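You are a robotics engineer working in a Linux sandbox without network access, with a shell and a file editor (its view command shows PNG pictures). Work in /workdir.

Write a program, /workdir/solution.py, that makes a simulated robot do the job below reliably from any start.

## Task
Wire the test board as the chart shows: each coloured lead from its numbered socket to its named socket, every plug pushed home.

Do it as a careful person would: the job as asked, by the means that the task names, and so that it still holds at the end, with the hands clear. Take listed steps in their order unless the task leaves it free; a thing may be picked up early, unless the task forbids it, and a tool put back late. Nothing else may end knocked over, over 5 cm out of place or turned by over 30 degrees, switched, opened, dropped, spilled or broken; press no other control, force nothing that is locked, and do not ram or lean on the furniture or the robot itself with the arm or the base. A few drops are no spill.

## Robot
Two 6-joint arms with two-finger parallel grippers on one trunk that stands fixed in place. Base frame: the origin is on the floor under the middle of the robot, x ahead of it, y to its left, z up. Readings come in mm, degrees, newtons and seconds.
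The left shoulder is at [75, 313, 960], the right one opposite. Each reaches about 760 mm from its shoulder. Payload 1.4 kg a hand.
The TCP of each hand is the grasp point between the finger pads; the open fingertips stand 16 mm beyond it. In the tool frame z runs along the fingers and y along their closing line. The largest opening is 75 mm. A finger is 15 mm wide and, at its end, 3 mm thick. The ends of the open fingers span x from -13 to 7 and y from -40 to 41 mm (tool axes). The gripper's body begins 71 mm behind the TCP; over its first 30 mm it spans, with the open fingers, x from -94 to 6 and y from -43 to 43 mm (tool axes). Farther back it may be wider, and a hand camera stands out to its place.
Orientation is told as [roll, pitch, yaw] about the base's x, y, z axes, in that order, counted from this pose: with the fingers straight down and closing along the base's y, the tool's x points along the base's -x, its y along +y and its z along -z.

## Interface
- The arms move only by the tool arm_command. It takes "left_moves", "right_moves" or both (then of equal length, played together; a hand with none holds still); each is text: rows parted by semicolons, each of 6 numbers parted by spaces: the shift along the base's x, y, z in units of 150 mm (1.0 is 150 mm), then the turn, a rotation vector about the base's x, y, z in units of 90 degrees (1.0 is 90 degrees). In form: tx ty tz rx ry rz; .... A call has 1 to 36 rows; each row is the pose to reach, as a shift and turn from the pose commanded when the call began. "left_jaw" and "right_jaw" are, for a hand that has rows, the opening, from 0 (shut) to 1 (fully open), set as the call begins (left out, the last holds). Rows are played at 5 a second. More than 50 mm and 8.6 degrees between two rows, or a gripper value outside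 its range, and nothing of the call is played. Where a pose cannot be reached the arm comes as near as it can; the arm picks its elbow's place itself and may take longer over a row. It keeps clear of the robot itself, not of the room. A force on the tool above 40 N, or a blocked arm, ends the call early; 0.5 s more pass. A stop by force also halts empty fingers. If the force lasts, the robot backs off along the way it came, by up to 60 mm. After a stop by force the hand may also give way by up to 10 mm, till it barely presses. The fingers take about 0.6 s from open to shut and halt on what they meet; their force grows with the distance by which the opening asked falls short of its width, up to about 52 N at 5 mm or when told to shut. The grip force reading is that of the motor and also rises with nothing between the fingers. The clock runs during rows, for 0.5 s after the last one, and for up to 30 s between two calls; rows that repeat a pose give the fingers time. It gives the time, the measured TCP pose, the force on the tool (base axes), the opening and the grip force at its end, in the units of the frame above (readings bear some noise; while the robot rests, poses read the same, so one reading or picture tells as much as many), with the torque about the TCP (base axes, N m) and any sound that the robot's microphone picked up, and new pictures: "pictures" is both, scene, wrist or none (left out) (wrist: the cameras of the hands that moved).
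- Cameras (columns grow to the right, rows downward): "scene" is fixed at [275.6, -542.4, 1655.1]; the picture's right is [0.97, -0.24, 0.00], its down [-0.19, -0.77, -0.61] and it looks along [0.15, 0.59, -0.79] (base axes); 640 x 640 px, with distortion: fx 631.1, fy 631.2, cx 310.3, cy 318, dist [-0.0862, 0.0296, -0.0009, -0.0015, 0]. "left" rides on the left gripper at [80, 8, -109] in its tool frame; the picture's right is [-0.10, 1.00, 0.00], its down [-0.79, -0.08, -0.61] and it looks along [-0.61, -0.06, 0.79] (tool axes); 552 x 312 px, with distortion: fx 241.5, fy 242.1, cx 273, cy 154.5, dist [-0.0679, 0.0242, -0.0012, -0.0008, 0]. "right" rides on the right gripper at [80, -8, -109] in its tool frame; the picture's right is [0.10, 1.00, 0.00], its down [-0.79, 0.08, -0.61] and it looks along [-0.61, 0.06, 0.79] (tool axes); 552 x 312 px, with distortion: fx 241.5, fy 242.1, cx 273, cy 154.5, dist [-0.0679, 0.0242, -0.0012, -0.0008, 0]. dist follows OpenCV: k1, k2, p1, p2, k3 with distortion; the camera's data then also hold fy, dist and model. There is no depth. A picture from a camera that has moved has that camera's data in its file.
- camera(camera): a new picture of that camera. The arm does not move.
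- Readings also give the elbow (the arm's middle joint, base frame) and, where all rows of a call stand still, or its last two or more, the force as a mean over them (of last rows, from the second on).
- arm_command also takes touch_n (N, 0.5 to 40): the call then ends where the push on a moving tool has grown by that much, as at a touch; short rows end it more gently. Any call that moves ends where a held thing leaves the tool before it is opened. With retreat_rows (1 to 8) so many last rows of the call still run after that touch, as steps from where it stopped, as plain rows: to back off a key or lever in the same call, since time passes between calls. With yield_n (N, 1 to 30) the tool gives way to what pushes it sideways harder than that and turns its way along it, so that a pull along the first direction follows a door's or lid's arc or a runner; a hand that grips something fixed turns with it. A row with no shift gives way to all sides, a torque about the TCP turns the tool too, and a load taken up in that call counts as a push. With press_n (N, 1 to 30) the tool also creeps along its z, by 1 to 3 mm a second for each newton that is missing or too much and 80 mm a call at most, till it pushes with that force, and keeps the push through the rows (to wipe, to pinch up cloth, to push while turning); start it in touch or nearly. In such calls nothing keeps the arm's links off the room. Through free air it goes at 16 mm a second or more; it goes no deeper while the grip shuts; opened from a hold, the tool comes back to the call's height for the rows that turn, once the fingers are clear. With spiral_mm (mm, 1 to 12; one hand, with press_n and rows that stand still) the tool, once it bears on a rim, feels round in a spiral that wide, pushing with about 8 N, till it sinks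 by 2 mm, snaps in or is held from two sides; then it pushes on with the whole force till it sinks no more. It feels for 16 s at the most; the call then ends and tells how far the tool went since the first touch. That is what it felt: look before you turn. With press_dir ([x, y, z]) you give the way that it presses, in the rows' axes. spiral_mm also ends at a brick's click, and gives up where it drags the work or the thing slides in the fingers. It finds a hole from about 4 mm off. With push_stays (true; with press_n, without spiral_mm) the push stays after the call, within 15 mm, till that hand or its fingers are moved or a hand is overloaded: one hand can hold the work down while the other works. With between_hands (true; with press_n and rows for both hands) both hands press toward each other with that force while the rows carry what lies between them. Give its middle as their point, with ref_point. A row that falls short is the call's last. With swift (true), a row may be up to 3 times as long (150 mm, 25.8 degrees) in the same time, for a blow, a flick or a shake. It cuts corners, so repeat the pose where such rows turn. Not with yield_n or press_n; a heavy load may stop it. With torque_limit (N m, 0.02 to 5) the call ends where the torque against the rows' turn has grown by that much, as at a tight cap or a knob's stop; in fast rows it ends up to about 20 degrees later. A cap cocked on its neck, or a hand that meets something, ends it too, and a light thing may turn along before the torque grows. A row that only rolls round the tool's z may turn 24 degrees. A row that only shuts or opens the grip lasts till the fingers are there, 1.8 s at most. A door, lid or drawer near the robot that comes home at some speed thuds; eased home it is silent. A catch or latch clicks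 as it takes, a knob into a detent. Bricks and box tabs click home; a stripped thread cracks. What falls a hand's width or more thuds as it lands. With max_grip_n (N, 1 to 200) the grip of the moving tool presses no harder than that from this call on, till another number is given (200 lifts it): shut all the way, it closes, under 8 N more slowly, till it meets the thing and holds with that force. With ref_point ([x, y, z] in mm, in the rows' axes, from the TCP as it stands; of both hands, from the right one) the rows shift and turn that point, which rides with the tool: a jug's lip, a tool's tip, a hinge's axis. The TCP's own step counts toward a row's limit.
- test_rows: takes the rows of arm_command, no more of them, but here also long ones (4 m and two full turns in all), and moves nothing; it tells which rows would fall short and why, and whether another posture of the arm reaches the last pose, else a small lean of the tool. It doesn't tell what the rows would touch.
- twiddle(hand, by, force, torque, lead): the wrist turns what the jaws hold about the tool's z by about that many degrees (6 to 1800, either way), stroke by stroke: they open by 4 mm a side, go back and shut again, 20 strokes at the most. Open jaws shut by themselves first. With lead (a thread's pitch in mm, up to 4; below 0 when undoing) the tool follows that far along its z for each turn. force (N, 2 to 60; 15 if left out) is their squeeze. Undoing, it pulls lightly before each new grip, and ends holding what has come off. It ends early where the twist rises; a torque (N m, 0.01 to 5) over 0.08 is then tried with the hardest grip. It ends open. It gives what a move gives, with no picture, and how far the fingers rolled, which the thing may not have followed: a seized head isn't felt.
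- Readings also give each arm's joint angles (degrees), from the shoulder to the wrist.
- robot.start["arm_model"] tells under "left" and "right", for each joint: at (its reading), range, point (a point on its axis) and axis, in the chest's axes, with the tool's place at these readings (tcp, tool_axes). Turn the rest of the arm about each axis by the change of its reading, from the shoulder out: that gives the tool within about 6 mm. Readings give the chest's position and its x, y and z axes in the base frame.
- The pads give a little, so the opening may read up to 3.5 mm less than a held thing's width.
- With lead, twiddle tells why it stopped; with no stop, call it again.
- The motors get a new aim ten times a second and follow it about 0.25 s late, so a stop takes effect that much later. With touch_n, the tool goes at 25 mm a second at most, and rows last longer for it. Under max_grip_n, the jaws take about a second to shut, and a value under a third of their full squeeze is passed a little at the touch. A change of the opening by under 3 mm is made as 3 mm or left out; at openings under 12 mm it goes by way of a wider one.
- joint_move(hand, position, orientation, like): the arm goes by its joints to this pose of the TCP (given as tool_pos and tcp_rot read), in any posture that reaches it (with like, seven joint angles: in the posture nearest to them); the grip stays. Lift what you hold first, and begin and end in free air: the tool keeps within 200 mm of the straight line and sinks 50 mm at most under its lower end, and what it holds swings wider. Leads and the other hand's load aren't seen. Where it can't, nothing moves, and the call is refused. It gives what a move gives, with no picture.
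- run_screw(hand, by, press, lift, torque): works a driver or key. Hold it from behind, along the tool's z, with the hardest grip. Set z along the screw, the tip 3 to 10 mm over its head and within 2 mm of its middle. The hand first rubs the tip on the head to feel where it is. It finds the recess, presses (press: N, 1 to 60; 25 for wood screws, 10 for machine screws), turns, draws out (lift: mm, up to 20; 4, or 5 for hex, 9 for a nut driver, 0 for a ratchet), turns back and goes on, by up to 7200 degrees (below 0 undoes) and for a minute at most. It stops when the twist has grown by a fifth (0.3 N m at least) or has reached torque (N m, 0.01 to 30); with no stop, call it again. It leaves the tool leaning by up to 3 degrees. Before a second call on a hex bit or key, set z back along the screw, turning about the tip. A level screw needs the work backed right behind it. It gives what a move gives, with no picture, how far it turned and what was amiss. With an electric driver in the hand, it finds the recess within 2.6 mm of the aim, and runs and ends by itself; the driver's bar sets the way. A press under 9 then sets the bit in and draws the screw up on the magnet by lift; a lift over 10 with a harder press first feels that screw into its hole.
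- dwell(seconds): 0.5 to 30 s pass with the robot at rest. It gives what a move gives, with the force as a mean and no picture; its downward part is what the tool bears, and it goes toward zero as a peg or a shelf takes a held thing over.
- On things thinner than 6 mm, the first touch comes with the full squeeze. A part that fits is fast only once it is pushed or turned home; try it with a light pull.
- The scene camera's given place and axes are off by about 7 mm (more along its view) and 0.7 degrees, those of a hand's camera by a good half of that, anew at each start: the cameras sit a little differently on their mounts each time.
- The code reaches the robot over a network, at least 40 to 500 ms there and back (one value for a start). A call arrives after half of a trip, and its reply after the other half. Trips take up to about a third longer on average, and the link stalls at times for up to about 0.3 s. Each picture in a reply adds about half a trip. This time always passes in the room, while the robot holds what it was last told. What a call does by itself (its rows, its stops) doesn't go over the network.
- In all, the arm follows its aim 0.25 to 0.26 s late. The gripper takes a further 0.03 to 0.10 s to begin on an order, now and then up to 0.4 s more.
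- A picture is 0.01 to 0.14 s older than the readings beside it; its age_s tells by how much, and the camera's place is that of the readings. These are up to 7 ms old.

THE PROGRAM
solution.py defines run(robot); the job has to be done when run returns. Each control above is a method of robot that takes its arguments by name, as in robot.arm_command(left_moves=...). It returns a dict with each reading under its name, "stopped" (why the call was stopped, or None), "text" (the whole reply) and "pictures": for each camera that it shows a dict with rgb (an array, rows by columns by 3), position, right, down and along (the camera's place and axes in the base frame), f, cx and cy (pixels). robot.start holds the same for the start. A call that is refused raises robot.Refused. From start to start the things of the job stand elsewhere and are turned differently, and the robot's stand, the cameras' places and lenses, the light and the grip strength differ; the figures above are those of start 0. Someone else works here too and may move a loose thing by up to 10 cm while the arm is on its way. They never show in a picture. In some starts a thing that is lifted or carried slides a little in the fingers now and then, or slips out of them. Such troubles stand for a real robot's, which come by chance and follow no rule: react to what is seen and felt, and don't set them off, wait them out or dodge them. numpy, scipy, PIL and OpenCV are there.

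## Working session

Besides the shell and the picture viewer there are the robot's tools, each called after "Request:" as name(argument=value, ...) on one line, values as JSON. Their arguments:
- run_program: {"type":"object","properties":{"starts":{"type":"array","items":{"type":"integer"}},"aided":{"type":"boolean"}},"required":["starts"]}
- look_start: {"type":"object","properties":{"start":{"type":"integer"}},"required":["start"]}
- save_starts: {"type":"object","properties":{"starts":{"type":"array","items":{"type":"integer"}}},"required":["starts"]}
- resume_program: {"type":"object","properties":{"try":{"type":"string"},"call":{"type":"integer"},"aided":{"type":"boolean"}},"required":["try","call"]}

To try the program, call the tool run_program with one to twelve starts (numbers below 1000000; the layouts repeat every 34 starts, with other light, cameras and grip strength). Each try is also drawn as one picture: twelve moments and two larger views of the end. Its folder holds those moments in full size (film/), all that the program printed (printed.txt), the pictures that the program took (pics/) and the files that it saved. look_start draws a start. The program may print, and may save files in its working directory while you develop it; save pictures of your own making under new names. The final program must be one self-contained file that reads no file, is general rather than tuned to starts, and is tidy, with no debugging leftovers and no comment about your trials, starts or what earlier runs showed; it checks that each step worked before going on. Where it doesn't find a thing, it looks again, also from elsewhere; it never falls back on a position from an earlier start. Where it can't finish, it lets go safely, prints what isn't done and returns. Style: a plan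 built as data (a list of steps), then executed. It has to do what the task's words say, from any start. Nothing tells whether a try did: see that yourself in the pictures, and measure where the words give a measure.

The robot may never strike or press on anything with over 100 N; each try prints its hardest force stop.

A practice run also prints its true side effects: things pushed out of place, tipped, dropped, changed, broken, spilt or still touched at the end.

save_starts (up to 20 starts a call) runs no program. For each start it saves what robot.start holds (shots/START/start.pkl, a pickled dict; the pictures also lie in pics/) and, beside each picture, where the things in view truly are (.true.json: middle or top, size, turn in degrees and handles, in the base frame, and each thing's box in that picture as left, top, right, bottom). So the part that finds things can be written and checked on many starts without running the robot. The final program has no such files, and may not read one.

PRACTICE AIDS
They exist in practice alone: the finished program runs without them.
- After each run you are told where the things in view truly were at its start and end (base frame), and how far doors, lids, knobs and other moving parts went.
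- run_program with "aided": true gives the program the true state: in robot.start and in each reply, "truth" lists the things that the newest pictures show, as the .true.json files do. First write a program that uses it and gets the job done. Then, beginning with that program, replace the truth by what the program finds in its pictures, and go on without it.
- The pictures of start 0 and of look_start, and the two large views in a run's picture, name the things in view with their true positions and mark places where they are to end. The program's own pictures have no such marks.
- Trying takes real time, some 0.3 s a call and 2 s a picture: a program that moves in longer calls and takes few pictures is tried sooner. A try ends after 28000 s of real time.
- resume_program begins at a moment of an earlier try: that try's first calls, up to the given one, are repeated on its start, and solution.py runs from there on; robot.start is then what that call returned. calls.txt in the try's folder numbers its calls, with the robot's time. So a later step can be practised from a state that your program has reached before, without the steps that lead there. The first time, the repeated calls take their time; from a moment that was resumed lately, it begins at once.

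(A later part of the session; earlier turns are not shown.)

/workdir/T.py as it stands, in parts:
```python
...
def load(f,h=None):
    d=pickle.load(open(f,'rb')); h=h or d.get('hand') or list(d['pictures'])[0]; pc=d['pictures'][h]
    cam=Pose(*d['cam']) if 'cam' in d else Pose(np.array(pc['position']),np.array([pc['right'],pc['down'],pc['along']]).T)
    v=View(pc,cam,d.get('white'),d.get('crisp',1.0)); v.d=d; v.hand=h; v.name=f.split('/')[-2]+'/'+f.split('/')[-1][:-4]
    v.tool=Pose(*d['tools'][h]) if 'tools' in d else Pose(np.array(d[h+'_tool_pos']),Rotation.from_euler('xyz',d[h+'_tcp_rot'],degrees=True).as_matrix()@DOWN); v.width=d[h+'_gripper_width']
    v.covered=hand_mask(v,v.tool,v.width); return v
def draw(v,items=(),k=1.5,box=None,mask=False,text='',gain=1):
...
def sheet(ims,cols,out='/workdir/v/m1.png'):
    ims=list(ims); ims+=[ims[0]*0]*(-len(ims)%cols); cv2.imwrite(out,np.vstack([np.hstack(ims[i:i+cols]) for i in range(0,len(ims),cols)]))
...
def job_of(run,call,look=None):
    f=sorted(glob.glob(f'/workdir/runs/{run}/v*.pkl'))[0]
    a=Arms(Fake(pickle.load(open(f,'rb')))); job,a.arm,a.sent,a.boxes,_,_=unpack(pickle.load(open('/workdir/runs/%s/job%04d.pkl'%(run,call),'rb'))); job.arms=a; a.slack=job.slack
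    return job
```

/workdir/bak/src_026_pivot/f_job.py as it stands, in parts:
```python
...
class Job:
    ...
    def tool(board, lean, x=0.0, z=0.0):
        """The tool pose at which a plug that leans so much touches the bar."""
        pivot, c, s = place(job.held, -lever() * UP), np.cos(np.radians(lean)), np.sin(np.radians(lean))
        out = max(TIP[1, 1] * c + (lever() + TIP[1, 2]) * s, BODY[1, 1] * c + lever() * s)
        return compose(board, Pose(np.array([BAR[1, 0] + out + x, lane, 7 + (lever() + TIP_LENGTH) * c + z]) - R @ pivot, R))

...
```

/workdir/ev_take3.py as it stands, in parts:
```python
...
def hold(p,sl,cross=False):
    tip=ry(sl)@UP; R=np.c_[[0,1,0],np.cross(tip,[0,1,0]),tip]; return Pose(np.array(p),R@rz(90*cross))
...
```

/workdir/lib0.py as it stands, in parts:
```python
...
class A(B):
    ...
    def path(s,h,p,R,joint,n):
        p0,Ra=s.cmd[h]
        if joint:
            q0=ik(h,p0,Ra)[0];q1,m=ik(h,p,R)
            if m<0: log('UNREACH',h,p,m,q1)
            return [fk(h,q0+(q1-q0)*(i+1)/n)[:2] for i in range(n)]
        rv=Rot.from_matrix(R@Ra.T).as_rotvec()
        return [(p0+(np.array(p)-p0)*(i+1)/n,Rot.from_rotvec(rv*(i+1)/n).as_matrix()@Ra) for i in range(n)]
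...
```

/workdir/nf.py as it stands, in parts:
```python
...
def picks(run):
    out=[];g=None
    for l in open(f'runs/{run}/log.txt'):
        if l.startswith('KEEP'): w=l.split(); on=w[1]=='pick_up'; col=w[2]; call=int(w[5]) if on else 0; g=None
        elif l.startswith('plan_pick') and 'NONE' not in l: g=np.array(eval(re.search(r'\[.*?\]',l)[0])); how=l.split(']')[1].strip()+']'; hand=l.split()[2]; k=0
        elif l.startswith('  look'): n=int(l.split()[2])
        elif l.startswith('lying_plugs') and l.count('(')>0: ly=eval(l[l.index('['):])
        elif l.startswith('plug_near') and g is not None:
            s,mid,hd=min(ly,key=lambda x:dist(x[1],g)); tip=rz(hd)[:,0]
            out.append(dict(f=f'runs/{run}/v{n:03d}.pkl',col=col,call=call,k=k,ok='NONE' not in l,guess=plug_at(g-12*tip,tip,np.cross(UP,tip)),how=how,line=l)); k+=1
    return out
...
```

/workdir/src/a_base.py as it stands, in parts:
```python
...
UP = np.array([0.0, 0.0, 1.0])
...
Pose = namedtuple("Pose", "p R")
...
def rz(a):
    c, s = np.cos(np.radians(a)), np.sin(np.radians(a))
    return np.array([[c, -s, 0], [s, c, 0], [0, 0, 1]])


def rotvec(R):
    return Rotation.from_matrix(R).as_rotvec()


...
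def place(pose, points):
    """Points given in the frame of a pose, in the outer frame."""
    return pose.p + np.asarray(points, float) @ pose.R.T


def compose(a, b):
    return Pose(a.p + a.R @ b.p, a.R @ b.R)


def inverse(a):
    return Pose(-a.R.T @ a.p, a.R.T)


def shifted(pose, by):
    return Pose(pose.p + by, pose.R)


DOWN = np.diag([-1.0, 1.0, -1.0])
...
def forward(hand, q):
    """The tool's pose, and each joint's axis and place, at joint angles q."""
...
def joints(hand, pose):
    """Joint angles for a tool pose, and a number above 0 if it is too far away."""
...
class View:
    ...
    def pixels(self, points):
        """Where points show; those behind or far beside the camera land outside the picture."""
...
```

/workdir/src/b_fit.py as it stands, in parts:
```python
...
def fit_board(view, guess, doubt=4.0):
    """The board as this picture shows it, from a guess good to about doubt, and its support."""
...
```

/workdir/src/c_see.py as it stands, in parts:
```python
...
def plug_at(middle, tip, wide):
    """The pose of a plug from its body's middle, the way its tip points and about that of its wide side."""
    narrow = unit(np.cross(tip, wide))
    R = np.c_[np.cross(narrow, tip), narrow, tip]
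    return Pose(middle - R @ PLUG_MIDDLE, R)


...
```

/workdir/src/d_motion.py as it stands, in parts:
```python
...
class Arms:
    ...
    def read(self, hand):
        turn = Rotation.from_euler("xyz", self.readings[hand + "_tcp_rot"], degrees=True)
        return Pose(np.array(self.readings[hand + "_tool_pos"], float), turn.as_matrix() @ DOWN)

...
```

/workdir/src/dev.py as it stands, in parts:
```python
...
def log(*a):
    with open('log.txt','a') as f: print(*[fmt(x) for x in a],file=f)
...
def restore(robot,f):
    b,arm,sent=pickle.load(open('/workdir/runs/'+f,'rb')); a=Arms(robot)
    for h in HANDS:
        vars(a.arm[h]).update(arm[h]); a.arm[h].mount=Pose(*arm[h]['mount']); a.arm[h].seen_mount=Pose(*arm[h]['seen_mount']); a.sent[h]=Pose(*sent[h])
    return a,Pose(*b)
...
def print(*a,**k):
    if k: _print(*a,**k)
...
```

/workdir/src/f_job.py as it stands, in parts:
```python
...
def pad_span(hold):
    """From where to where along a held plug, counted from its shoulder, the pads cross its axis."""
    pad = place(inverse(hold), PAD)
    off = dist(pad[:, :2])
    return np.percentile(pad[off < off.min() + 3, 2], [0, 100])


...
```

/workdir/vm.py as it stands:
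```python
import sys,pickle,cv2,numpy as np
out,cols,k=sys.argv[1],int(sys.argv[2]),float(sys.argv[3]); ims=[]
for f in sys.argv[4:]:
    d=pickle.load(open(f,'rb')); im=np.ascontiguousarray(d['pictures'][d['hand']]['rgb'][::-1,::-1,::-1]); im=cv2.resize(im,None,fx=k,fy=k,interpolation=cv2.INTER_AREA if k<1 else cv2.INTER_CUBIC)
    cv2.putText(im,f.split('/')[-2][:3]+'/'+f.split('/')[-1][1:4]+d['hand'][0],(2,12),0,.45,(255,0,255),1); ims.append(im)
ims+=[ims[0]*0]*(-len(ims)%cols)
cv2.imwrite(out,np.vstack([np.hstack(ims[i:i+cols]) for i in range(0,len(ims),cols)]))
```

```bash
cd /workdir; cat > /tmp/t.py <<'E'
import sys; sys.path.insert(0,'/workdir')
from ev_take3 import *
ims=[]
for run,call in (('045_start2999',1134),('045_start2999',985),('045_start2999',863),('045_start2999',1265),('045_start2994',293),('045_start3000',829),('045_start3000',90),('045_start2995',81)):
    blk=[b for b in open(f'runs/{run}/log.txt').read().split('KEEP ')[1:] if b.split()[4]==str(call)][0]
    m=re.findall(r'look . (\d+).*\nheld_plug \S+ (\S+) (\[.*?\]) slant (\S+)',blk)[-1]
    v=load(f'runs/{run}/v{int(m[0]):03d}.pkl'); h=hold(eval(m[2]),float(m[3])); u=v.pixels(place(v.tool,[0,0,12])).astype(int)
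    ims.append(draw(v,[],k=4,box=(u[0]-40,u[1]-55,u[0]+40,u[1]+45),text='',gain=1.6))
    cv2.putText(ims[-1],'%s front %.1f'%(m[1],pad_span(h)[1]),(2,30),0,.5,(0,255,0),1)
sheet(ims,4)
E
python3 /tmp/t.py
```

```text
(no output)
```

View /workdir/v/m1.png

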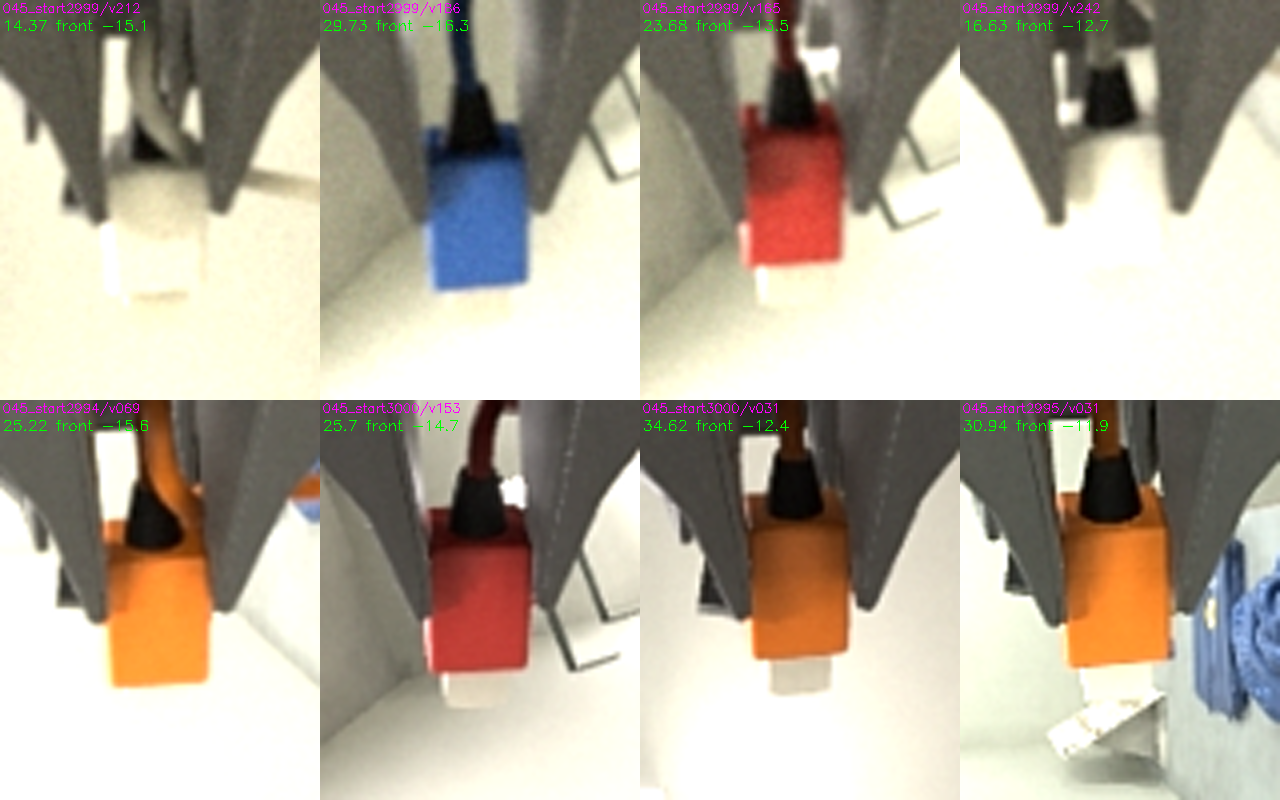

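```bash
cd /workdir; cat > /tmp/t.py <<'E'
import sys; sys.path.insert(0,'/workdir')
from ev_take3 import *
ims=[]
for run,call in (('045_start2999',1123),('045_start2999',1134),('045_start2999',370),('045_start2999',384),('045_start2999',415),('045_start2994',1468),('045_start2994',1481),('045_start3000',76),('045_start3000',90)):
    blk=[b for b in open(f'runs/{run}/log.txt').read().split('KEEP ')[1:] if b.split()[4]==str(call)][0]
    print(blk.split('\n')[0][:34],[l for l in blk.split('\n') if l.startswith('meeting')][0][12:140])
    for n in re.findall(r'look . (\d+).*\nplug_near',blk)[:2]:
        v=load(f'runs/{run}/v{int(n):03d}.pkl'); u=v.pixels(place(v.tool,[0,0,30])).astype(int)
        ims.append(draw(v,[],k=1.4,box=(u[0]-85,u[1]-80,u[0]+85,u[1]+80),text='',gain=1.1))
sheet(ims,6)
E
python3 /tmp/t.py
```

```text
give_to_helper white left call 112  left [405.7, 22.7, 1245.4] [107.0, -16.1, 176.5] 23.6 right [380.0, 0.0, 1260.0] [71.4, 14.2, -9.6] 28.37 margin 49.66
take_from_helper white left call 1  left [420.0, 0.0, 1260.0] [96.0, 0.0, -171.8] 32.59 right [420.4, -37.5, 1264.6] [-87.0, 5.2, 128.5] 22.74 margin 48.59
give_to_helper purple left call 37  left [401.0, 21.5, 1262.5] [-84.2, -1.5, 9.3] 24.89 right [380.0, 0.0, 1260.0] [96.0, -0.0, -4.8] 15.97 margin 48.34
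take_from_helper purple left call   left [420.0, 0.0, 1260.0] [84.0, 0.0, -147.8] 26.45 right [435.0, -34.7, 1256.8] [-92.9, -5.2, 151.6] 34.76 margin 48.54
take_from_helper purple left call   left [420.0, 0.0, 1260.0] [84.0, 0.0, -147.8] 26.45 right [434.7, -35.4, 1256.9] [-92.9, -5.3, 151.0] 34.69 margin 48.87
give_to_helper white left call 146  left [408.2, 19.5, 1246.0] [107.6, -15.5, 174.3] 16.64 right [380.0, 0.0, 1260.0] [71.4, 14.2, -9.6] 29.64 margin 49.28
take_from_helper white left call 1  left [420.0, 0.0, 1260.0] [84.0, 0.0, -147.8] 27.14 right [435.7, -33.9, 1255.9] [-93.0, -5.2, 152.6] 31.75 margin 48.57
give_to_helper orange left call 76  left [354.0, 31.1, 1254.6] [-88.0, -16.0, 9.1] 25.12 right [380.0, 0.0, 1260.0] [-96.2, 14.9, 173.5] 24.95 margin 51.79
take_from_helper orange left call   left [420.0, 0.0, 1260.0] [96.0, -0.0, -159.8] 33.7 right [429.0, -37.8, 1264.4] [-87.0, 5.2, 140.2] 24.77 margin 50.04
```

View /workdir/v/m1.png

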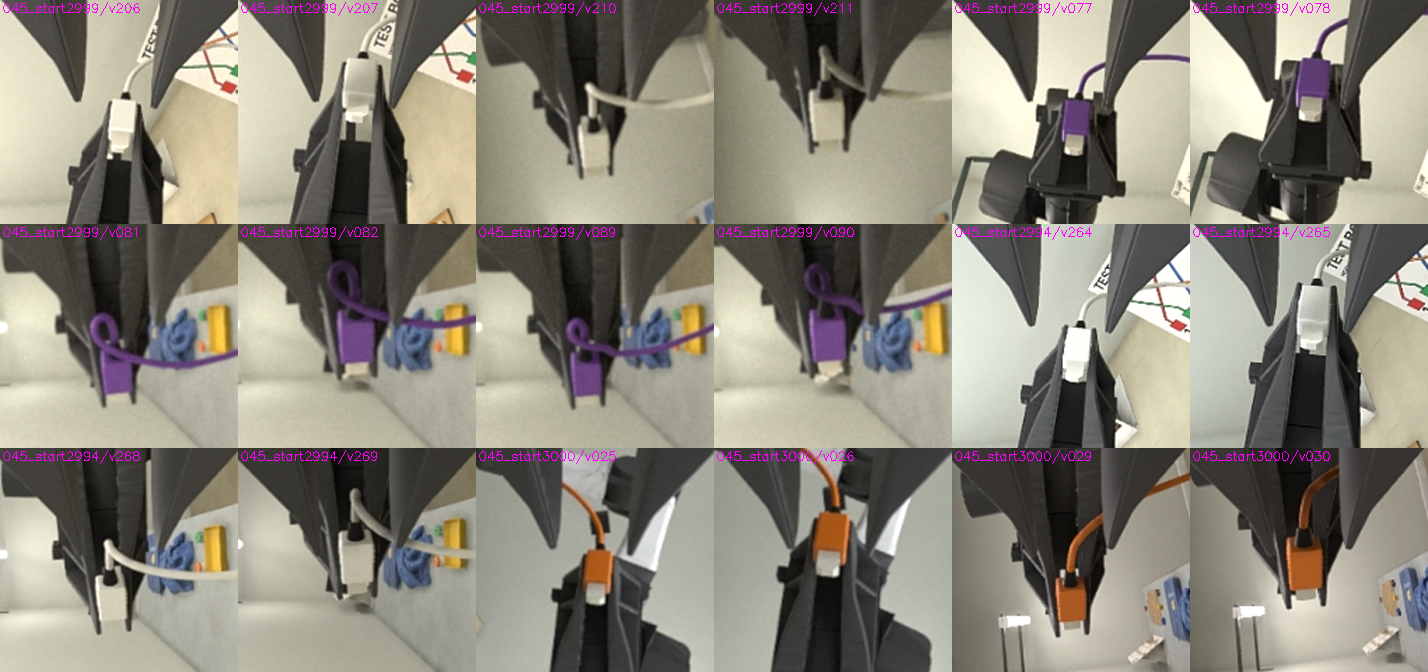

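```bash
cd /workdir; for c in 1280 1324 1430 1529; do ./K 045_start2999 $c 100 'hanging|plug_from|near|STEPF|KEEP|w 0|stopped' 130 | head -22; done; ./K 045_start2999 1577 100 'held|near|STEPF|KEEP|w (1[0-9]|20)\.[0-9] *$|stopped' 150 | grep -v '^mv l' | head -14
```

```text
KEEP catch white left call 1280 real 04:29:55 {left: neck}
hanging_plug exp [396.1 15.4 1011.9] 72.71 [450.5 11 965.1]
hanging_plug exp [396.1 15.4 1011.9] 68.84 [387.6 4.8 965.1]
hanging_plug exp [396.1 15.4 1011.9] 82.23 [456.1 58.9 971.8]
hanging_plug exp [396.1 15.4 1011.9] 70.06 [423.8 -8.8 966]
hanging_plug exp [396.1 15.4 1011.9] 70.02 [428.2 -12.7 970.9]
hanging_plug exp [396.1 15.4 1011.9] 72.91 [429.1 -12.5 970.8]
hanging_plug exp [429.1 -12.5 970.8] 71.19 [477.4 -22.8 934.1]
plug_from [505.2 -0.5 935.6] wide -54 lean 84
STEPFAIL catch white a pose is out of reach [catch travel travel]
KEEP catch white left call 1324 real 04:31:08 {left: neck}
hanging_plug exp [400.7 30.7 1008.4] 72.91 [446.9 6.2 961.6]
hanging_plug exp [400.7 30.7 1008.4] 76.66 [442.3 61.6 962.8]
hanging_plug exp [400.7 30.7 1008.4] 74.87 [448.8 6 961.4]
hanging_plug exp [400.7 30.7 1008.4] 79.31 [452.7 66.1 961]
hanging_plug exp [400.7 30.7 1008.4] 71.99 [532.5 1.9 966.7]
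hanging_plug exp [400.7 30.7 1008.4] 74.24 [529.7 1.6 966.6]
hanging_plug exp [529.7 1.6 966.6] 70.76 [536.1 -27.9 924.9]
plug_from [568.1 7.2 926.7] wide 83 lean 67
plug_near 43.62 d [-0.4 2.5 5] turn 4.93 [568.2 9.5 930.8] wide 86 lean 71
mv r [550.7 -4.4 931] [32.6 -30.5 17.9] err [1.4 0 -2.4] F [5.02 1.62 0.81] w 0
hanging_plug exp [397.9 13.2 1008.3] 73.24 [443.4 -3.6 961.9]
hanging_plug exp [397.9 13.2 1008.3] 60.15 [406.6 14.5 963.2]
hanging_plug exp [397.9 13.2 1008.3] 79.64 [476 -25.9 960.5]
hanging_plug exp [397.9 13.2 1008.3] 76.42 [477.3 -25.9 960.3]
hanging_plug exp [477.3 -25.9 960.3] 68.6 [586.1 -10.1 939.4]
plug_from [579.8 -14 938.7] wide 60 lean 78
hanging_plug exp [405.1 -1 1015.9] 52.03 [476.2 -5.2 1081.5]
hanging_plug exp [405.1 -1 1015.9] 52.13 [476.5 -5.1 1081.7]
hanging_plug exp [476.5 -5.1 1081.7] 70.08 [446.2 6.6 1070.7]
plug_from [447 -9.4 1067.9] wide 70 lean 68
STEPFAIL catch white a pose is out of reach [catch travel travel]
KEEP catch white left call 1430 real 04:34:12 {left: neck}
hanging_plug exp [396.8 24.2 1007.8] 65.68 [440.3 9.6 962]
hanging_plug exp [396.8 24.2 1007.8] 50.93 [325.9 -2.9 1064]
hanging_plug exp [396.8 24.2 1007.8] 65.21 [433.9 10 962.6]
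hanging_plug exp [396.8 24.2 1007.8] 55.43 [389.2 16.7 961.4]
hanging_plug exp [396.8 24.2 1007.8] 65.64 [475.5 20.3 965.3]
hanging_plug exp [396.8 24.2 1007.8] 73.99 [490.6 23.9 966.2]
hanging_plug exp [490.6 23.9 966.2] 66.91 [545 118.9 901.6]
plug_from [521 25.7 907.5] wide 49 lean 55
plug_near NONE
hanging_plug exp [403.5 0.2 1015] 40.68 [492.9 -46.9 1126.1]
hanging_plug exp [403.5 0.2 1015] 40.53 [491.5 -47 1125.7]
hanging_plug exp [491.5 -47 1125.7] NONE
hanging_plug exp [403.5 0.2 1030] NONE
hanging_plug exp [403.5 0.2 1110] 63.09 [538.3 32.3 1020.6]
hanging_plug exp [403.5 0.2 1110] 36.34 [495 -36.5 1027.5]
hanging_plug exp [403.5 0.2 1110] NONE
STEPFAIL catch white the hangingwas not found [catch find_hanging]
KEEP catch white left call 1529 real 04:37:22 {left: neck}
hanging_plug exp [398.8 32 1007.7] 64.78 [540.6 4 966.9]
hanging_plug exp [398.8 32 1007.7] 57.79 [392.2 17.9 963.3]
hanging_plug exp [398.8 32 1007.7] 72.92 [357.7 -19.5 1014.4]
hanging_plug exp [398.8 32 1007.7] 67.18 [358.3 -19.3 1014.6]
hanging_plug exp [358.3 -19.3 1014.6] NONE
hanging_plug exp [398.8 32 1022.7] 77.75 [355.5 -16.2 1010.2]
hanging_plug exp [398.8 32 1022.7] 81.93 [355.6 -16.6 1010]
hanging_plug exp [355.6 -16.6 1010] NONE
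hanging_plug exp [398.8 32 1102.7] 80.56 [401 46.7 1224.6]
hanging_plug exp [398.8 32 1102.7] 87.27 [395.3 38.5 1218]
hanging_plug exp [395.3 38.5 1218] NONE
STEPFAIL catch white the hangingwas not found [catch find_hanging]
KEEP give_to_helper white left call 1577 real 04:39:03 {left: rear}
held_plug 35.66 [-17.3 -0.5 19.4] slant -82.59 lean 167.3 centre [398.4 385.4 1270.7]
held_plug 40.51 [-17.1 -0.4 19.3] slant -83.23 lean 104.79 centre [405.8 11 1255.8]
plug_near 67.02 d [-2.3 6.4 -2.4] turn 3.3 [403 18.1 1253.3] wide 87 lean 104
plug_near 66.56 d [0.9 -1.1 -1.7] turn 2.01 [403.8 17.3 1251.8] wide 86 lean 103
plug_near 69.17 d [0.7 -3 -3.8] turn 0.65 [405.8 7.6 1252.1] wide -90 lean 105
plug_near 47.64 d [2.1 -1.3 -0.7] turn 4.54 [407.8 5.7 1251.8] wide -87 lean 103
plug_near 58.5 d [-4.8 -1.6 11.4] turn 2.18 [400.6 8.6 1266.8] wide -88 lean 104
plug_near 45.81 d [0.3 -1.4 -0.5] turn 0.93 [400.9 7.3 1266.4] wide -89 lean 104
STEPFAIL give_to_helper white thecould not be handed over [give_to_helper hand_over]
```

```bash
cd /workdir; cat > /tmp/t.py <<'E'
import sys; sys.path.insert(0,'/workdir')
from T import *
import re
ims=[]; run='045_start2999'
for call in (1280,1324,1430,1529):
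    blk=[b for b in open(f'runs/{run}/log.txt').read().split('KEEP ')[1:] if b.split()[4]==str(call)][0]
    L=re.findall(r'look . (\d+).*\nhanging_plug \S+ exp \[.*?\] (\S+)',blk)
    L=[l for i,l in enumerate(L) if i==0 or l[1]=='NONE' or L[i-1][1]=='NONE' or abs(float(l[1])-float(L[i-1][1]))>6]
    for n,s in L[:5]:
        v=load(f'runs/{run}/v{int(n):03d}.pkl'); ims.append(draw(v,[],k=0.8,box=(100,0,452,312),text=s[:4]))
    ims+=[ims[0]*0]*(-len(ims)%5)
sheet(ims,5)
E
python3 /tmp/t.py
```

```text
(no output)
```

View /workdir/v/m1.png

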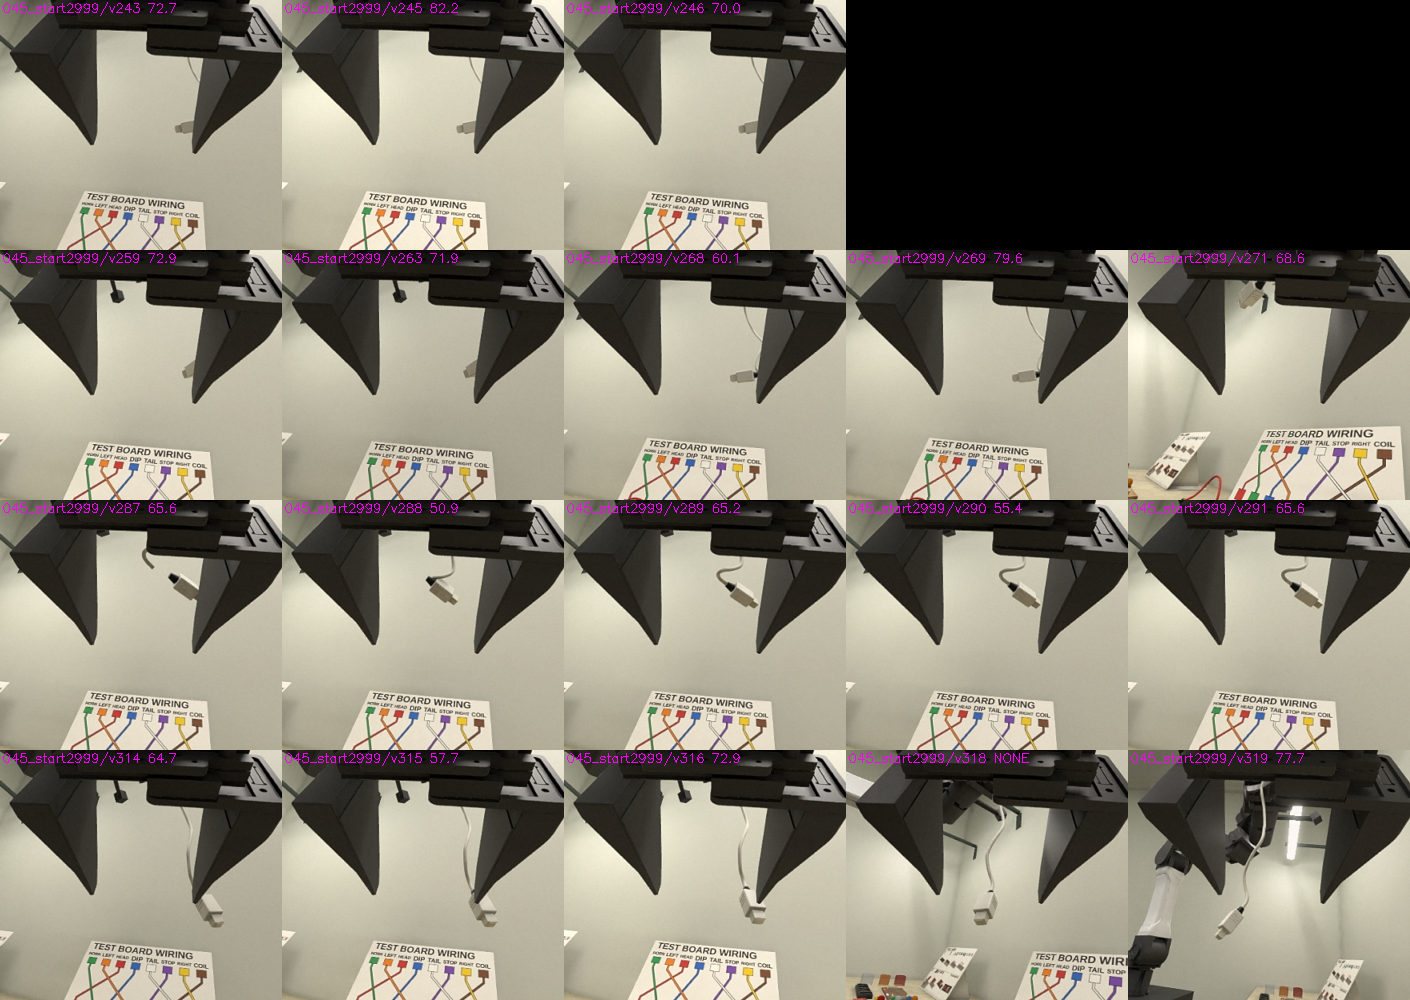

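```bash
cd /workdir; ./K 045_start2994 178 9 . 190; ./K 045_start2994 178 100 'lying.*[0-9]\]|plan_pick|near|stopped' 200; ./K 045_start2994 202 100 'plan_pick|near|stopped' 200;  for c in 1020 1031 1049; do ./K 045_start2995 $c 100 'lying.*[0-9]\]|plan_pick|near|stopped|look' 200; done
```

```text
STEPFAIL pick_up orange a move was stopped [pick_up grip_lying reach_in move]
mv l [302.4 173.4 768.9] [-0.2 -22.4 -53] err [-1.1 -1 -0.2] F [-6 3.03 13.5] w 33.3  [stops so far: 1 the hardest at 46 N]
mv r [280.1 -432.3 999.7] [0.2 -0.1 0] err [0.1 -2.3 -0.2] F [-0.27 0.1 -0.39] w 33.9  [stops so far: 1 the hardest at 46 N]
mv l [296.2 183.6 819.3] [0.3 -22.5 -53.3] err [-0.1 0.1 -2.5] F [0 0 -2.1] w 33.5  [stops so far: 1 the hardest at 46 N]
mv l [289.3 192.5 873.1] [0.3 -22.5 -53.3] err [0 -0.2 -1.4] F [-0.3 -1.6 -3] w 33.5  [stops so far: 1 the hardest at 46 N]
mv l [291.7 189.6 960.4] [0.3 -22.5 -53.7] err [2.5 -3.1 -4.1] F [-0.2 -0.1 -2.3] w 33.5  [stops so far: 1 the hardest at 46 N]
mv l [280.1 430.3 998.7] [-0.2 -0.4 -0.4] err [0.1 0.3 -1.3] F [-3.05 -0.61 -1.8] w 33.5  [stops so far: 1 the hardest at 46 N]
mv l [280.1 430.3 1000] [0.1 -0 -0.2] err [0.1 0.3 -0] F [-2.8 -0.84 -1.6] w 33.5  [stops so far: 1 the hardest at 46 N]
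mv r [280.1 -432.3 999.7] [0.2 -0.1 0] err [0.1 -2.3 -0.3] F [0.2 0.17 -0.17] w 33.9  [stops so far: 1 the hardest at 46 N]
lying_plugs orange [57 [252 285 747] -122]
lying_plugs orange [54 [286 262 747] 74]
lying_plugs orange [44 [517 186 747] 41]
lying_plugs orange [43 [307 173 747] -54]
plan_pick left rear [313.7 163.2 745.9] [-65 0]
plug_near 40.58 d [5.4 -6.8 -1.3] turn 2.59 [312.1 166.1 744.7] wide 36 lean 89
plug_near 44.61 d [8 -11.1 -5.1] turn 4.69 [314.8 161.9 740.5] wide 36 lean 91
plug_near 31.78 d [-0.1 -3.5 0.1] turn 0.23 [314.6 158.4 740.6] wide 36 lean 91
plug_near 30.16 d [-1.1 -1.8 1.3] turn 2.12 [313.6 160 742] wide 36 lean 90
mv l [303.5 174.4 769.1] [0.4 -22.6 -53.3] err [-9 13.2 14.8] F [-2.8 1.3 8.8] w 29.5 stopped in row 3 left hand: the force on the tool passed its limit at 46 N the readings [stops so far: 1 the harde
STEPFAIL pick_up orange a move was stopped [pick_up grip_lying reach_in move]
plan_pick left rear [313.7 163.6 745.9] [-65 0]
plug_near 36.83 d [4.7 -5.4 -0.4] turn 3.02 [311.3 167.9 745.8] wide 36 lean 88
plug_near 39.87 d [5.7 -7.4 -2.3] turn 4.42 [312.3 165.9 743.7] wide 37 lean 89
plug_near 29.51 d [0.1 -3.6 -0.3] turn 2.24 [311.4 164.3 745.3] wide 37 lean 89
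plug_near 34.76 d [1.2 -5.6 -1.8] turn 2.4 [312.4 162.3 743.6] wide 36 lean 90
mv l [306.6 172.6 771.1] [0.2 -25.3 -52.9] err [3.6 -1.1 14.9] F [0.8 -0.5 5.9] w 29.4 stopped in row 4 left hand: the force on the tool passed its limit at 52 N the readings [stops so far: 2 the hard
STEPFAIL pick_up orange a move was stopped [pick_up grip_lying reach_in move]
lying_plugs blue [83 [613 -149 745] 110 83 [653 -136 745] 110]
lying_plugs blue [78 [657 -138 746] 108 69 [617 -151 746] 109]
look r 172
lying_plugs blue [78 [659 -137 747] 108 74 [618 -150 747] 108]
plan_pick right front NONE
plan_pick left rear NONE
plan_pick right rear [614.7 -138.6 747.2] [-60 -35]
look r 173
plug_near NONE
plug_near NONE
STEPFAIL pick_up blue it is not where it was seen [pick_up bring_nearer grip_lying]
mv r [281 -425.4 998.3] [0.2 -0 0.4] err [1 4.6 -1.7] F [-2.32 0.98 -1.76] w 33.8 stopped in row 14 right hand: the arm was blocked; the commanded pose is now the measure [stops so far: 1]
lying_plugs blue [83 [613 -149 745] 110 83 [653 -136 745] 110]
lying_plugs blue [78 [657 -138 746] 108 69 [617 -151 746] 109]
look r 174
lying_plugs blue [86 [618 -149 747] 108 75 [658 -136 747] 109]
plan_pick right front NONE
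plan_pick left rear NONE
plan_pick right rear [614 -137.4 746.8] [-60 -35]
look r 175
plug_near NONE
plug_near 20.43 d [0.2 -5.5 -19.8] turn 8.47 [618 -154.2 725.3] wide 18 lean 98
look r 176
plug_near NONE
plug_near 47.13 d [-5.2 8.9 3.3] turn 7.79 [613 -145.4 729.9] wide 19 lean 92
mv r [641.5 -157.4 795.6] [-9.1 -34.7 78.6] err [48.3 -2.5 80.3] F [-10.9 -1.4 0.9] w 41.8 stopped in row 3 right hand: the force on the tool passed its limit at 50 N the reading [stops so far: 2 the 
STEPFAIL pick_up blue a move was stopped [pick_up bring_nearer grip_lying reach_in move]
lying_plugs blue [83 [613 -149 745] 110 83 [653 -136 745] 110]
lying_plugs blue [78 [657 -138 746] 108 69 [617 -151 746] 109]
look r 177
lying_plugs blue [71 [604 -147 746] 112 69 [659 -137 746] 109]
plan_pick right front NONE
plan_pick left rear NONE
plan_pick right rear [599.5 -135.8 746.5] [-60 -35]
look r 178
plug_near 53.46 d [1.6 0.8 -1.2] turn 2.29 [605.5 -146.2 745] wide 22 lean 92
plug_near 54.52 d [1.8 2.4 -2.3] turn 2.61 [605.7 -144.5 743.8] wide 22 lean 92
look r 179
plug_near 50.39 d [0.3 3.2 -0.4] turn 1.43 [605.9 -142.9 744.7] wide 22 lean 91
plug_near 50.41 d [0.3 3.4 -0.5] turn 1.64 [605.9 -142.7 744.6] wide 22 lean 91
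look r 180
lying_plugs blue [61 [429 -145 745] 101]
plan_pick right front [426.4 -133.6 746.2] [-65 0]
look r 181
plug_near 50.5 d [0.8 -0.1 -0.4] turn 3.25 [429.4 -145.4 745.4] wide 11 lean 92
plug_near 43.08 d [0.5 1.6 -1.9] turn 5.89 [429.1 -143.8 743.8] wide 10 lean 92
look r 182
plug_near 40.09 d [-0.7 2.6 -0.6] turn 2.06 [428.6 -142.8 744.9] wide 11 lean 91
plug_near 42.6 d [-0.9 3.3 -1.1] turn 3.53 [428.4 -142.1 744.3] wide 10 lean 92
```

```bash
cd /workdir; ./K 045_start2995 1020 12 . 200 | head -11; ./K 045_start2995 1031 30 '^ *mv r' 130 | head -9; R=runs/045_start2995; Q=runs/045_start2994; python3 vm.py v/m1.png 3 0.9 $R/v173.pkl $R/v175.pkl $R/v176.pkl $R/v178.pkl $(./K 045_start2994 178 100 'look l' | tail -2 | awk -v q=$Q '{printf "%s/v%03d.pkl ",q,$3}')
```

```text
plan_pick left rear NONE
plan_pick right rear [614.7 -138.6 747.2] [-60 -35]
mv r [578.2 -145.3 860.5] [0.2 -19.9 16.6] err [-1.4 1.6 3.1] F [-4.04 -1.25 0.29] w 41.8
mv r [605.5 -180.8 802.1] [2.1 -29.2 72] err [-7.3 -1.7 -7.3] F [3.06 0.69 -0.5] w 41.8
look r 173
plug_near NONE
plug_near NONE
STEPFAIL pick_up blue it is not where it was seen [pick_up bring_nearer grip_lying]
mv l [284.5 425.6 997.7] [-0.2 -0.5 0.1] err [4.5 -4.4 -2.3] F [-0.12 0.08 0.22] w 33.8
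mv r [609.9 -180 807.4] [0.9 -29.7 72.7] err [-2.9 -0.8 -2] F [3.65 0.97 -1.3] w 33.8
mv l [284.5 425.6 997.7] [-0.2 -0.5 0.1] err [4.5 -4.4 -2.3] F [0.13 -0.03 0.15] w 33.8
mv r [581 -146.1 856.5] [0 -20.4 16.6] err [1.4 0.7 -0.9] F [1.92 0.38 0.49] w 33.8  [stops so far: 1]
mv r [581.3 -145.9 857.7] [0 -20.5 16.6] err [1.7 0.9 0.3] F [4.37 1.2 1.23] w 33.8  [stops so far: 1]
mv r [580.4 -146.7 856.7] [-0.3 -20.3 16.5] err [0.8 0.1 -0.7] F [5.55 1.29 -0.12] w 41.8  [stops so far: 1]
mv r [608.2 -180.6 808.4] [1.5 -29.3 71.6] err [-3.8 -2.7 -0.8] F [2.88 0.67 -0.71] w 41.8  [stops so far: 1]
mv r [618.1 -168.4 759] [0.1 -30 73.1] err [0.7 -1.9 3.6] F [1.1 -0.25 -0.41] w 41.8  [stops so far: 1]
mv r [631.9 -159.8 783] [-5.5 -32 76.6] err [19.4 -2.8 26.7] F [-1.61 -3.59 11.22] w 41.8  [stops so far: 1]
mv r [641.5 -157.4 795.6] [-9.1 -34.7 78.6] err [48.3 -2.5 80.3] F [-10.9 -1.4 0.9] w 41.8 stopped in row 3 right hand: the force 
mv r [641.8 -157.4 796.8] [-9.1 -34.7 78.6] err [0.3 0 1.3] F [-4.2 -0.54 0.52] w 33.8  [stops so far: 2 the hardest at 50 N]
mv r [280.6 -429.4 1001.9] [0.1 0.1 0.1] err [0.6 0.6 1.9] F [0 0.06 -1.64] w 33.8  [stops so far: 2 the hardest at 50 N]
```

View /workdir/v/m1.png

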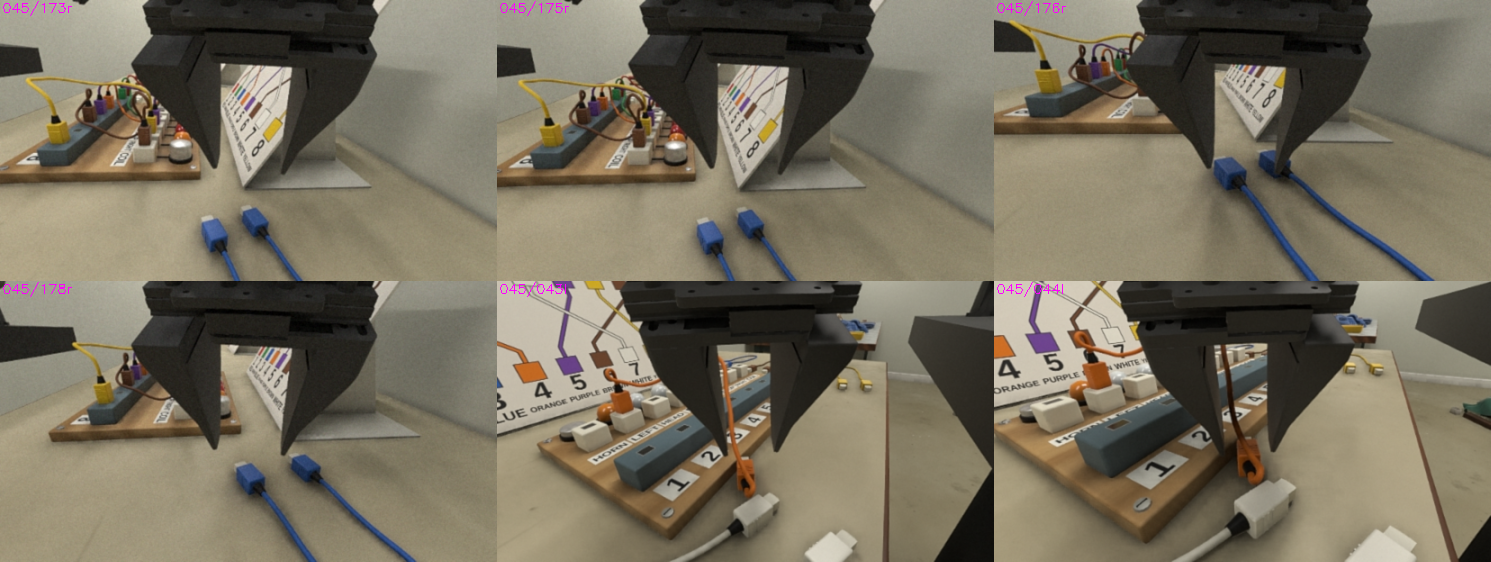

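```bash
cd /workdir; cat > /tmp/t.py <<'E'
import sys; sys.path.insert(0,'/workdir')
from T import *
from nf import picks
for run,ns in (('045_start2995',(173,175,176,178,179)),('044_start2050',[int(p['f'][-7:-4]) for p in picks('044_start2050') if p['call'] in (341,353,366,1147,1159,1174,1188)][:14])):
  for n in ns:
    v=load(f'runs/{run}/v{n:03d}.pkl'); h=v.hand; d=v.d
    read=Pose(np.array(d[h+'_tool_pos']),Rotation.from_euler('xyz',d[h+'_tcp_rot'],degrees=True).as_matrix()@DOWN)
    q=np.array(d[h+'_joint angles']); mine,ex=joints(h,read)
    print(n,h[0],q,mine,round(ex,3),'fk-read',forward(h,np.delete(q,2))[0].p-read.p,d[h+'_contact_force'],d['pictures'][h].get('age_s'))
E
python3 /tmp/t.py
```

```text
173 r [  6.9  77.2   0.   21.4  73.1  64.2 -67. ] [  6.9  76.9  22.1  72.7  64.1 -67. ] 0.0 fk-read [ 0.1  0.2 -0. ] [6.9, 0.5, -2.3] 0.014
175 r [  6.9  76.9   0.   20.7  73.2  64.5 -66.2] [  6.9  76.8  20.9  73.1  64.5 -66.2] 0.0 fk-read [-0.  -0.2 -0.3] [6.1, 1.0, -2.2] 0.028
176 r [  8.   83.4   0.   18.8  67.   64.5 -65.9] [  8.   83.3  19.1  66.9  64.4 -65.9] 0.0 fk-read [0.3 0.2 0.3] [3.7, 0.0, -1.1] 0.036
178 r [  7.4  69.8   0.   35.5  66.4  64.1 -70.6] [  7.4  69.7  35.7  66.3  64.1 -70.6] 0.0 fk-read [ 0.3 -0.2  0.1] [3.3, -0.2, 0.6] 0.033
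179 r [  9.2  74.3   0.   34.   62.   64.1 -68.8] [  9.2  74.4  33.8  62.2  64.1 -68.8] 0.0 fk-read [0.1 0.2 0.2] [-4.5, -0.7, 1.7] 0.038
72 l [ -5.4  76.3   0.   20.3  71.6  64.5 -65.6] [ -5.4  76.7  19.5  72.   64.5 -65.6] 0.0 fk-read [-0.2  0.3 -0.1] [2.1, -0.6, -1.4] 0.093
74 l [ -5.3  75.2   0.   22.2  70.2  64.7 -65. ] [ -5.3  75.   22.5  70.   64.7 -65. ] 0.0 fk-read [-0.4 -0.1 -0.3] [-5.5, -0.8, 0.9] 0.069
75 l [ -3.2  79.7   0.   20.3  66.9  64.7 -64.1] [ -3.2  79.8  20.1  67.   64.6 -64.1] 0.0 fk-read [-0.  -0.1  0.2] [-2.2, -0.6, 0.0] 0.069
77 l [ -7.1  67.8   0.   37.9  60.2  59.5 -66.2] [ -7.1  67.7  38.1  60.   59.5 -66.1] 0.0 fk-read [-0.3  0.1 -0.3] [-9.9, -1.6, 0.0] 0.086
78 l [ -5.4  72.2   0.   36.5  56.6  59.5 -64.7] [ -5.4  72.2  36.5  56.7  59.5 -64.7] 0.0 fk-read [ 0.2  0.  -0.1] [-8.2, -1.5, 0.7] 0.086
80 l [ -7.1  71.2   0.   31.3  61.6  60.5 -61.7] [ -7.1  71.1  31.4  61.5  60.6 -61.7] 0.0 fk-read [-0.   0.1 -0. ] [-7.7, -0.4, -0.1] 0.07
81 l [ -5.   80.3   0.   21.2  62.2  60.6 -59.9] [ -5.   79.9  22.1  61.7  60.5 -59.9] 0.0 fk-read [ 0.3 -0.1  0.4] [-1.0, 0.5, -1.0] 0.07
202 r [  0.1  80.    0.   16.1  73.1  63.4 -62. ] [  0.1  80.5  15.1  73.6  63.3 -62. ] 0.0 fk-read [-0.1 -0.2  0.2] [1.9, 0.7, -2.7] 0.091
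204 r [  0.1  79.3   0.   15.8  72.2  63.4 -61.6] [  0.1  78.   18.4  70.9  63.4 -61.6] 0.0 fk-read [ 0.2  0.1 -0.1] [0.4, -0.4, 0.0] 0.079
205 r [  1.5  78.6   0.   24.9  63.   63.6 -59.3] [  1.5  78.1  25.8  62.5  63.6 -59.2] 0.0 fk-read [ 0.3 -0.4 -0.2] [2.9, 0.4, 0.9] 0.08
207 r [  0.   75.6   0.   24.   68.3  63.3 -60.8] [  0.   76.   23.2  68.7  63.2 -60.9] 0.0 fk-read [-0.1 -0.2 -0. ] [7.1, -0.4, -0.7] 0.074
208 r [  1.   74.6   0.   32.8  58.5  63.6 -59. ] [  1.   74.7  32.7  58.7  63.6 -59.1] 0.0 fk-read [ 0.5 -0.1  0.5] [-11.4, -0.6, 1.2] 0.074
210 r [  0.1  76.5   0.   22.2  69.4  63.5 -61.6] [  0.1  76.2  22.9  69.   63.5 -61.6] 0.0 fk-read [0.2 0.1 0.3] [6.3, -0.2, -1.8] 0.09
```

```bash
cd /workdir; cat > /tmp/t.py <<'E'
import sys; sys.path.insert(0,'/workdir')
from T import *
run='045_start2995'; job=job_of(run,1020); arm=job.arms.arm['right']; print(arm.offset,arm.flex)
ims=[]
for n in (173,175,176,178,179):
    v=load(f'runs/{run}/v{n:03d}.pkl'); h=v.hand; d=v.d
    best=max((fit_board(v,shifted(job.board,np.array([x,0,z])),6.0) for x in (-10,0,10) for z in (-25,-12,0)),key=lambda r:r[1])
    cam=compose(job.board,compose(inverse(best[0]),v.pose)); tool=compose(cam,inverse(arm.mount))
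    print(n,int(best[1]),'tool true-believed',tool.p-v.tool.p,np.degrees(rotvec(tool.R@v.tool.R.T)),'q',joints(h,tool)[0]-joints(h,v.tool)[0],joints(h,tool)[1].round(3),'elbow',d[h+'_elbow'])
    ims.append(draw(v,[(board_model,job.board)],k=1.3,box=(276,50,552,250)))
sheet(ims[:4],4)
E
python3 /tmp/t.py; grep -A3 'look r 176' runs/045_start2995/log.txt | tail -1 | cut -c1-300; grep 'the arm was blocked' runs/045_start2995/log.txt | cut -c1-400
```

```text
[ 1.3 -0.1 -0.6 -3.3 -1.1  5.4] [0.  0.1 0.3 0.6 0.6 0.3]
173 64 tool true-believed [ 12.8 -11.3  -0.9] [ 0.5  0.7 -1.9] q [-1.5  4.2 -8.   4.2 -0.5  0.6] 0.083 elbow [334.9, -266.9, 1018.0]
175 76 tool true-believed [13.6 -9.6 -7.4] [ 0.9  1.9 -1.4] q [-1.5  4.5 -6.9  4.1 -1.1  0.1] 0.126 elbow [335.0, -267.0, 1020.0]
176 59 tool true-believed [ 8.3 15.5 18.4] [-1.9 -2.6  2.6] q [ 2.   0.5 -5.   2.9  2.1 -1.3] 0.041 elbow [339.9, -261.3, 990.1]
  mv r t 1565.7 [631.9, -159.8, 783.0] [-5.5, -32.0, 76.6] err [19.4, -2.8, 26.7] F [-1.61, -3.59, 11.22] w 41.8  ['stops so far: 1']
  mv r t 1540.5 [281.0, -425.4, 998.3] [0.2, -0.0, 0.4] err [1.0, 4.6, -1.7] F [-2.32, 0.98, -1.76] w 33.8 stopped in row 14 (right hand): the arm was blocked; the commanded pose is now the measure ['stops so far: 1']Traceback (most recent call last):
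  File "/tmp/t.py", line 9, in <module>
    print(n,int(best[1]),'tool true-believed',tool.p-v.tool.p,np.degrees(rotvec(tool.R@v.tool.R.T)),'q',joints(h,tool)[0]-joints(h,v.tool)[0],joints(h,tool)[1].round(3),'elbow',d[h+'_elbow'])
                                                                                                                                              ^^^^^^^^^^^^^^^^^^^^^^^
AttributeError: 'float' object has no attribute 'round'
```

View /workdir/v/m1.png

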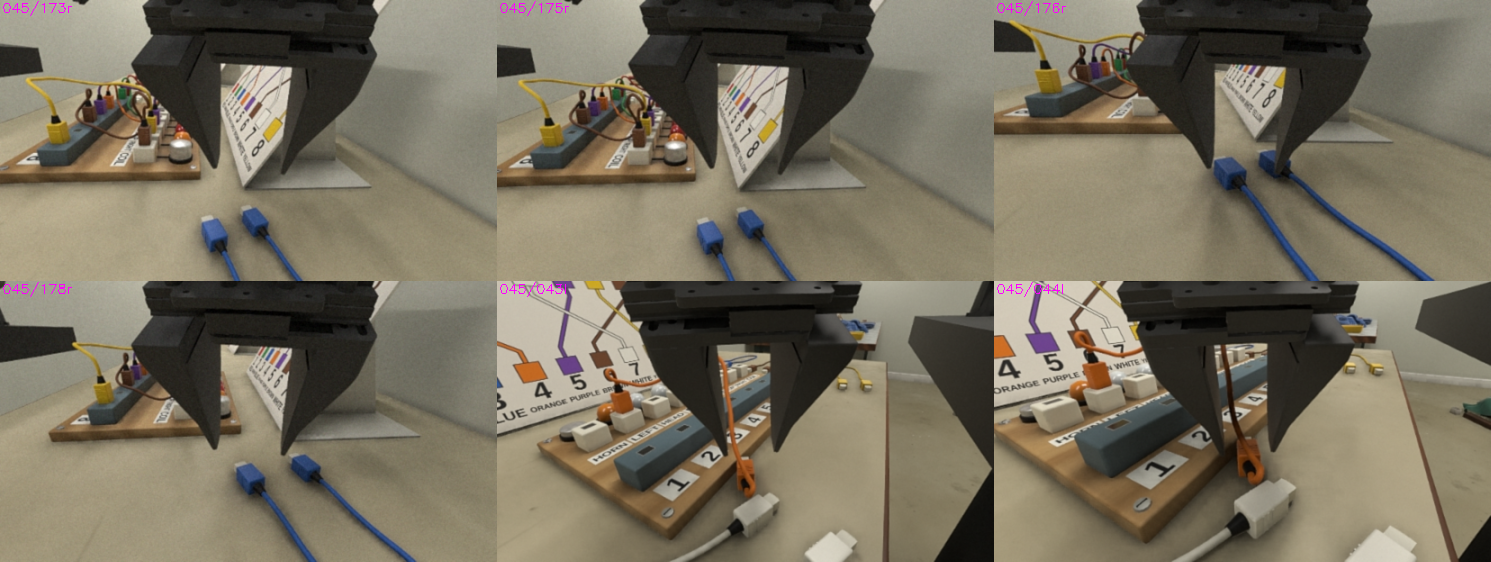

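```bash
cd /workdir; cat > /tmp/t.py <<'E'
import sys; sys.path.insert(0,'/workdir')
from T import *
run='045_start2995'; job=job_of(run,1020); ims=[]
def P(x,y,hd): return plug_at(np.array([x,y,747.]),rz(hd)[:,0],np.cross(UP,rz(hd)[:,0]))
for n in (173,176,178,179):
    v=load(f'runs/{run}/v{n:03d}.pkl')
    ims.append(draw(v,[(board_model,job.board),(plug_model,P(618,-150,108) if n<177 else P(604,-147,112)),(plug_model,P(659,-137,108))],k=1.6,box=(200,0,552,230)))
sheet(ims,2)
E
python3 /tmp/t.py
```

```text
(no output)
```

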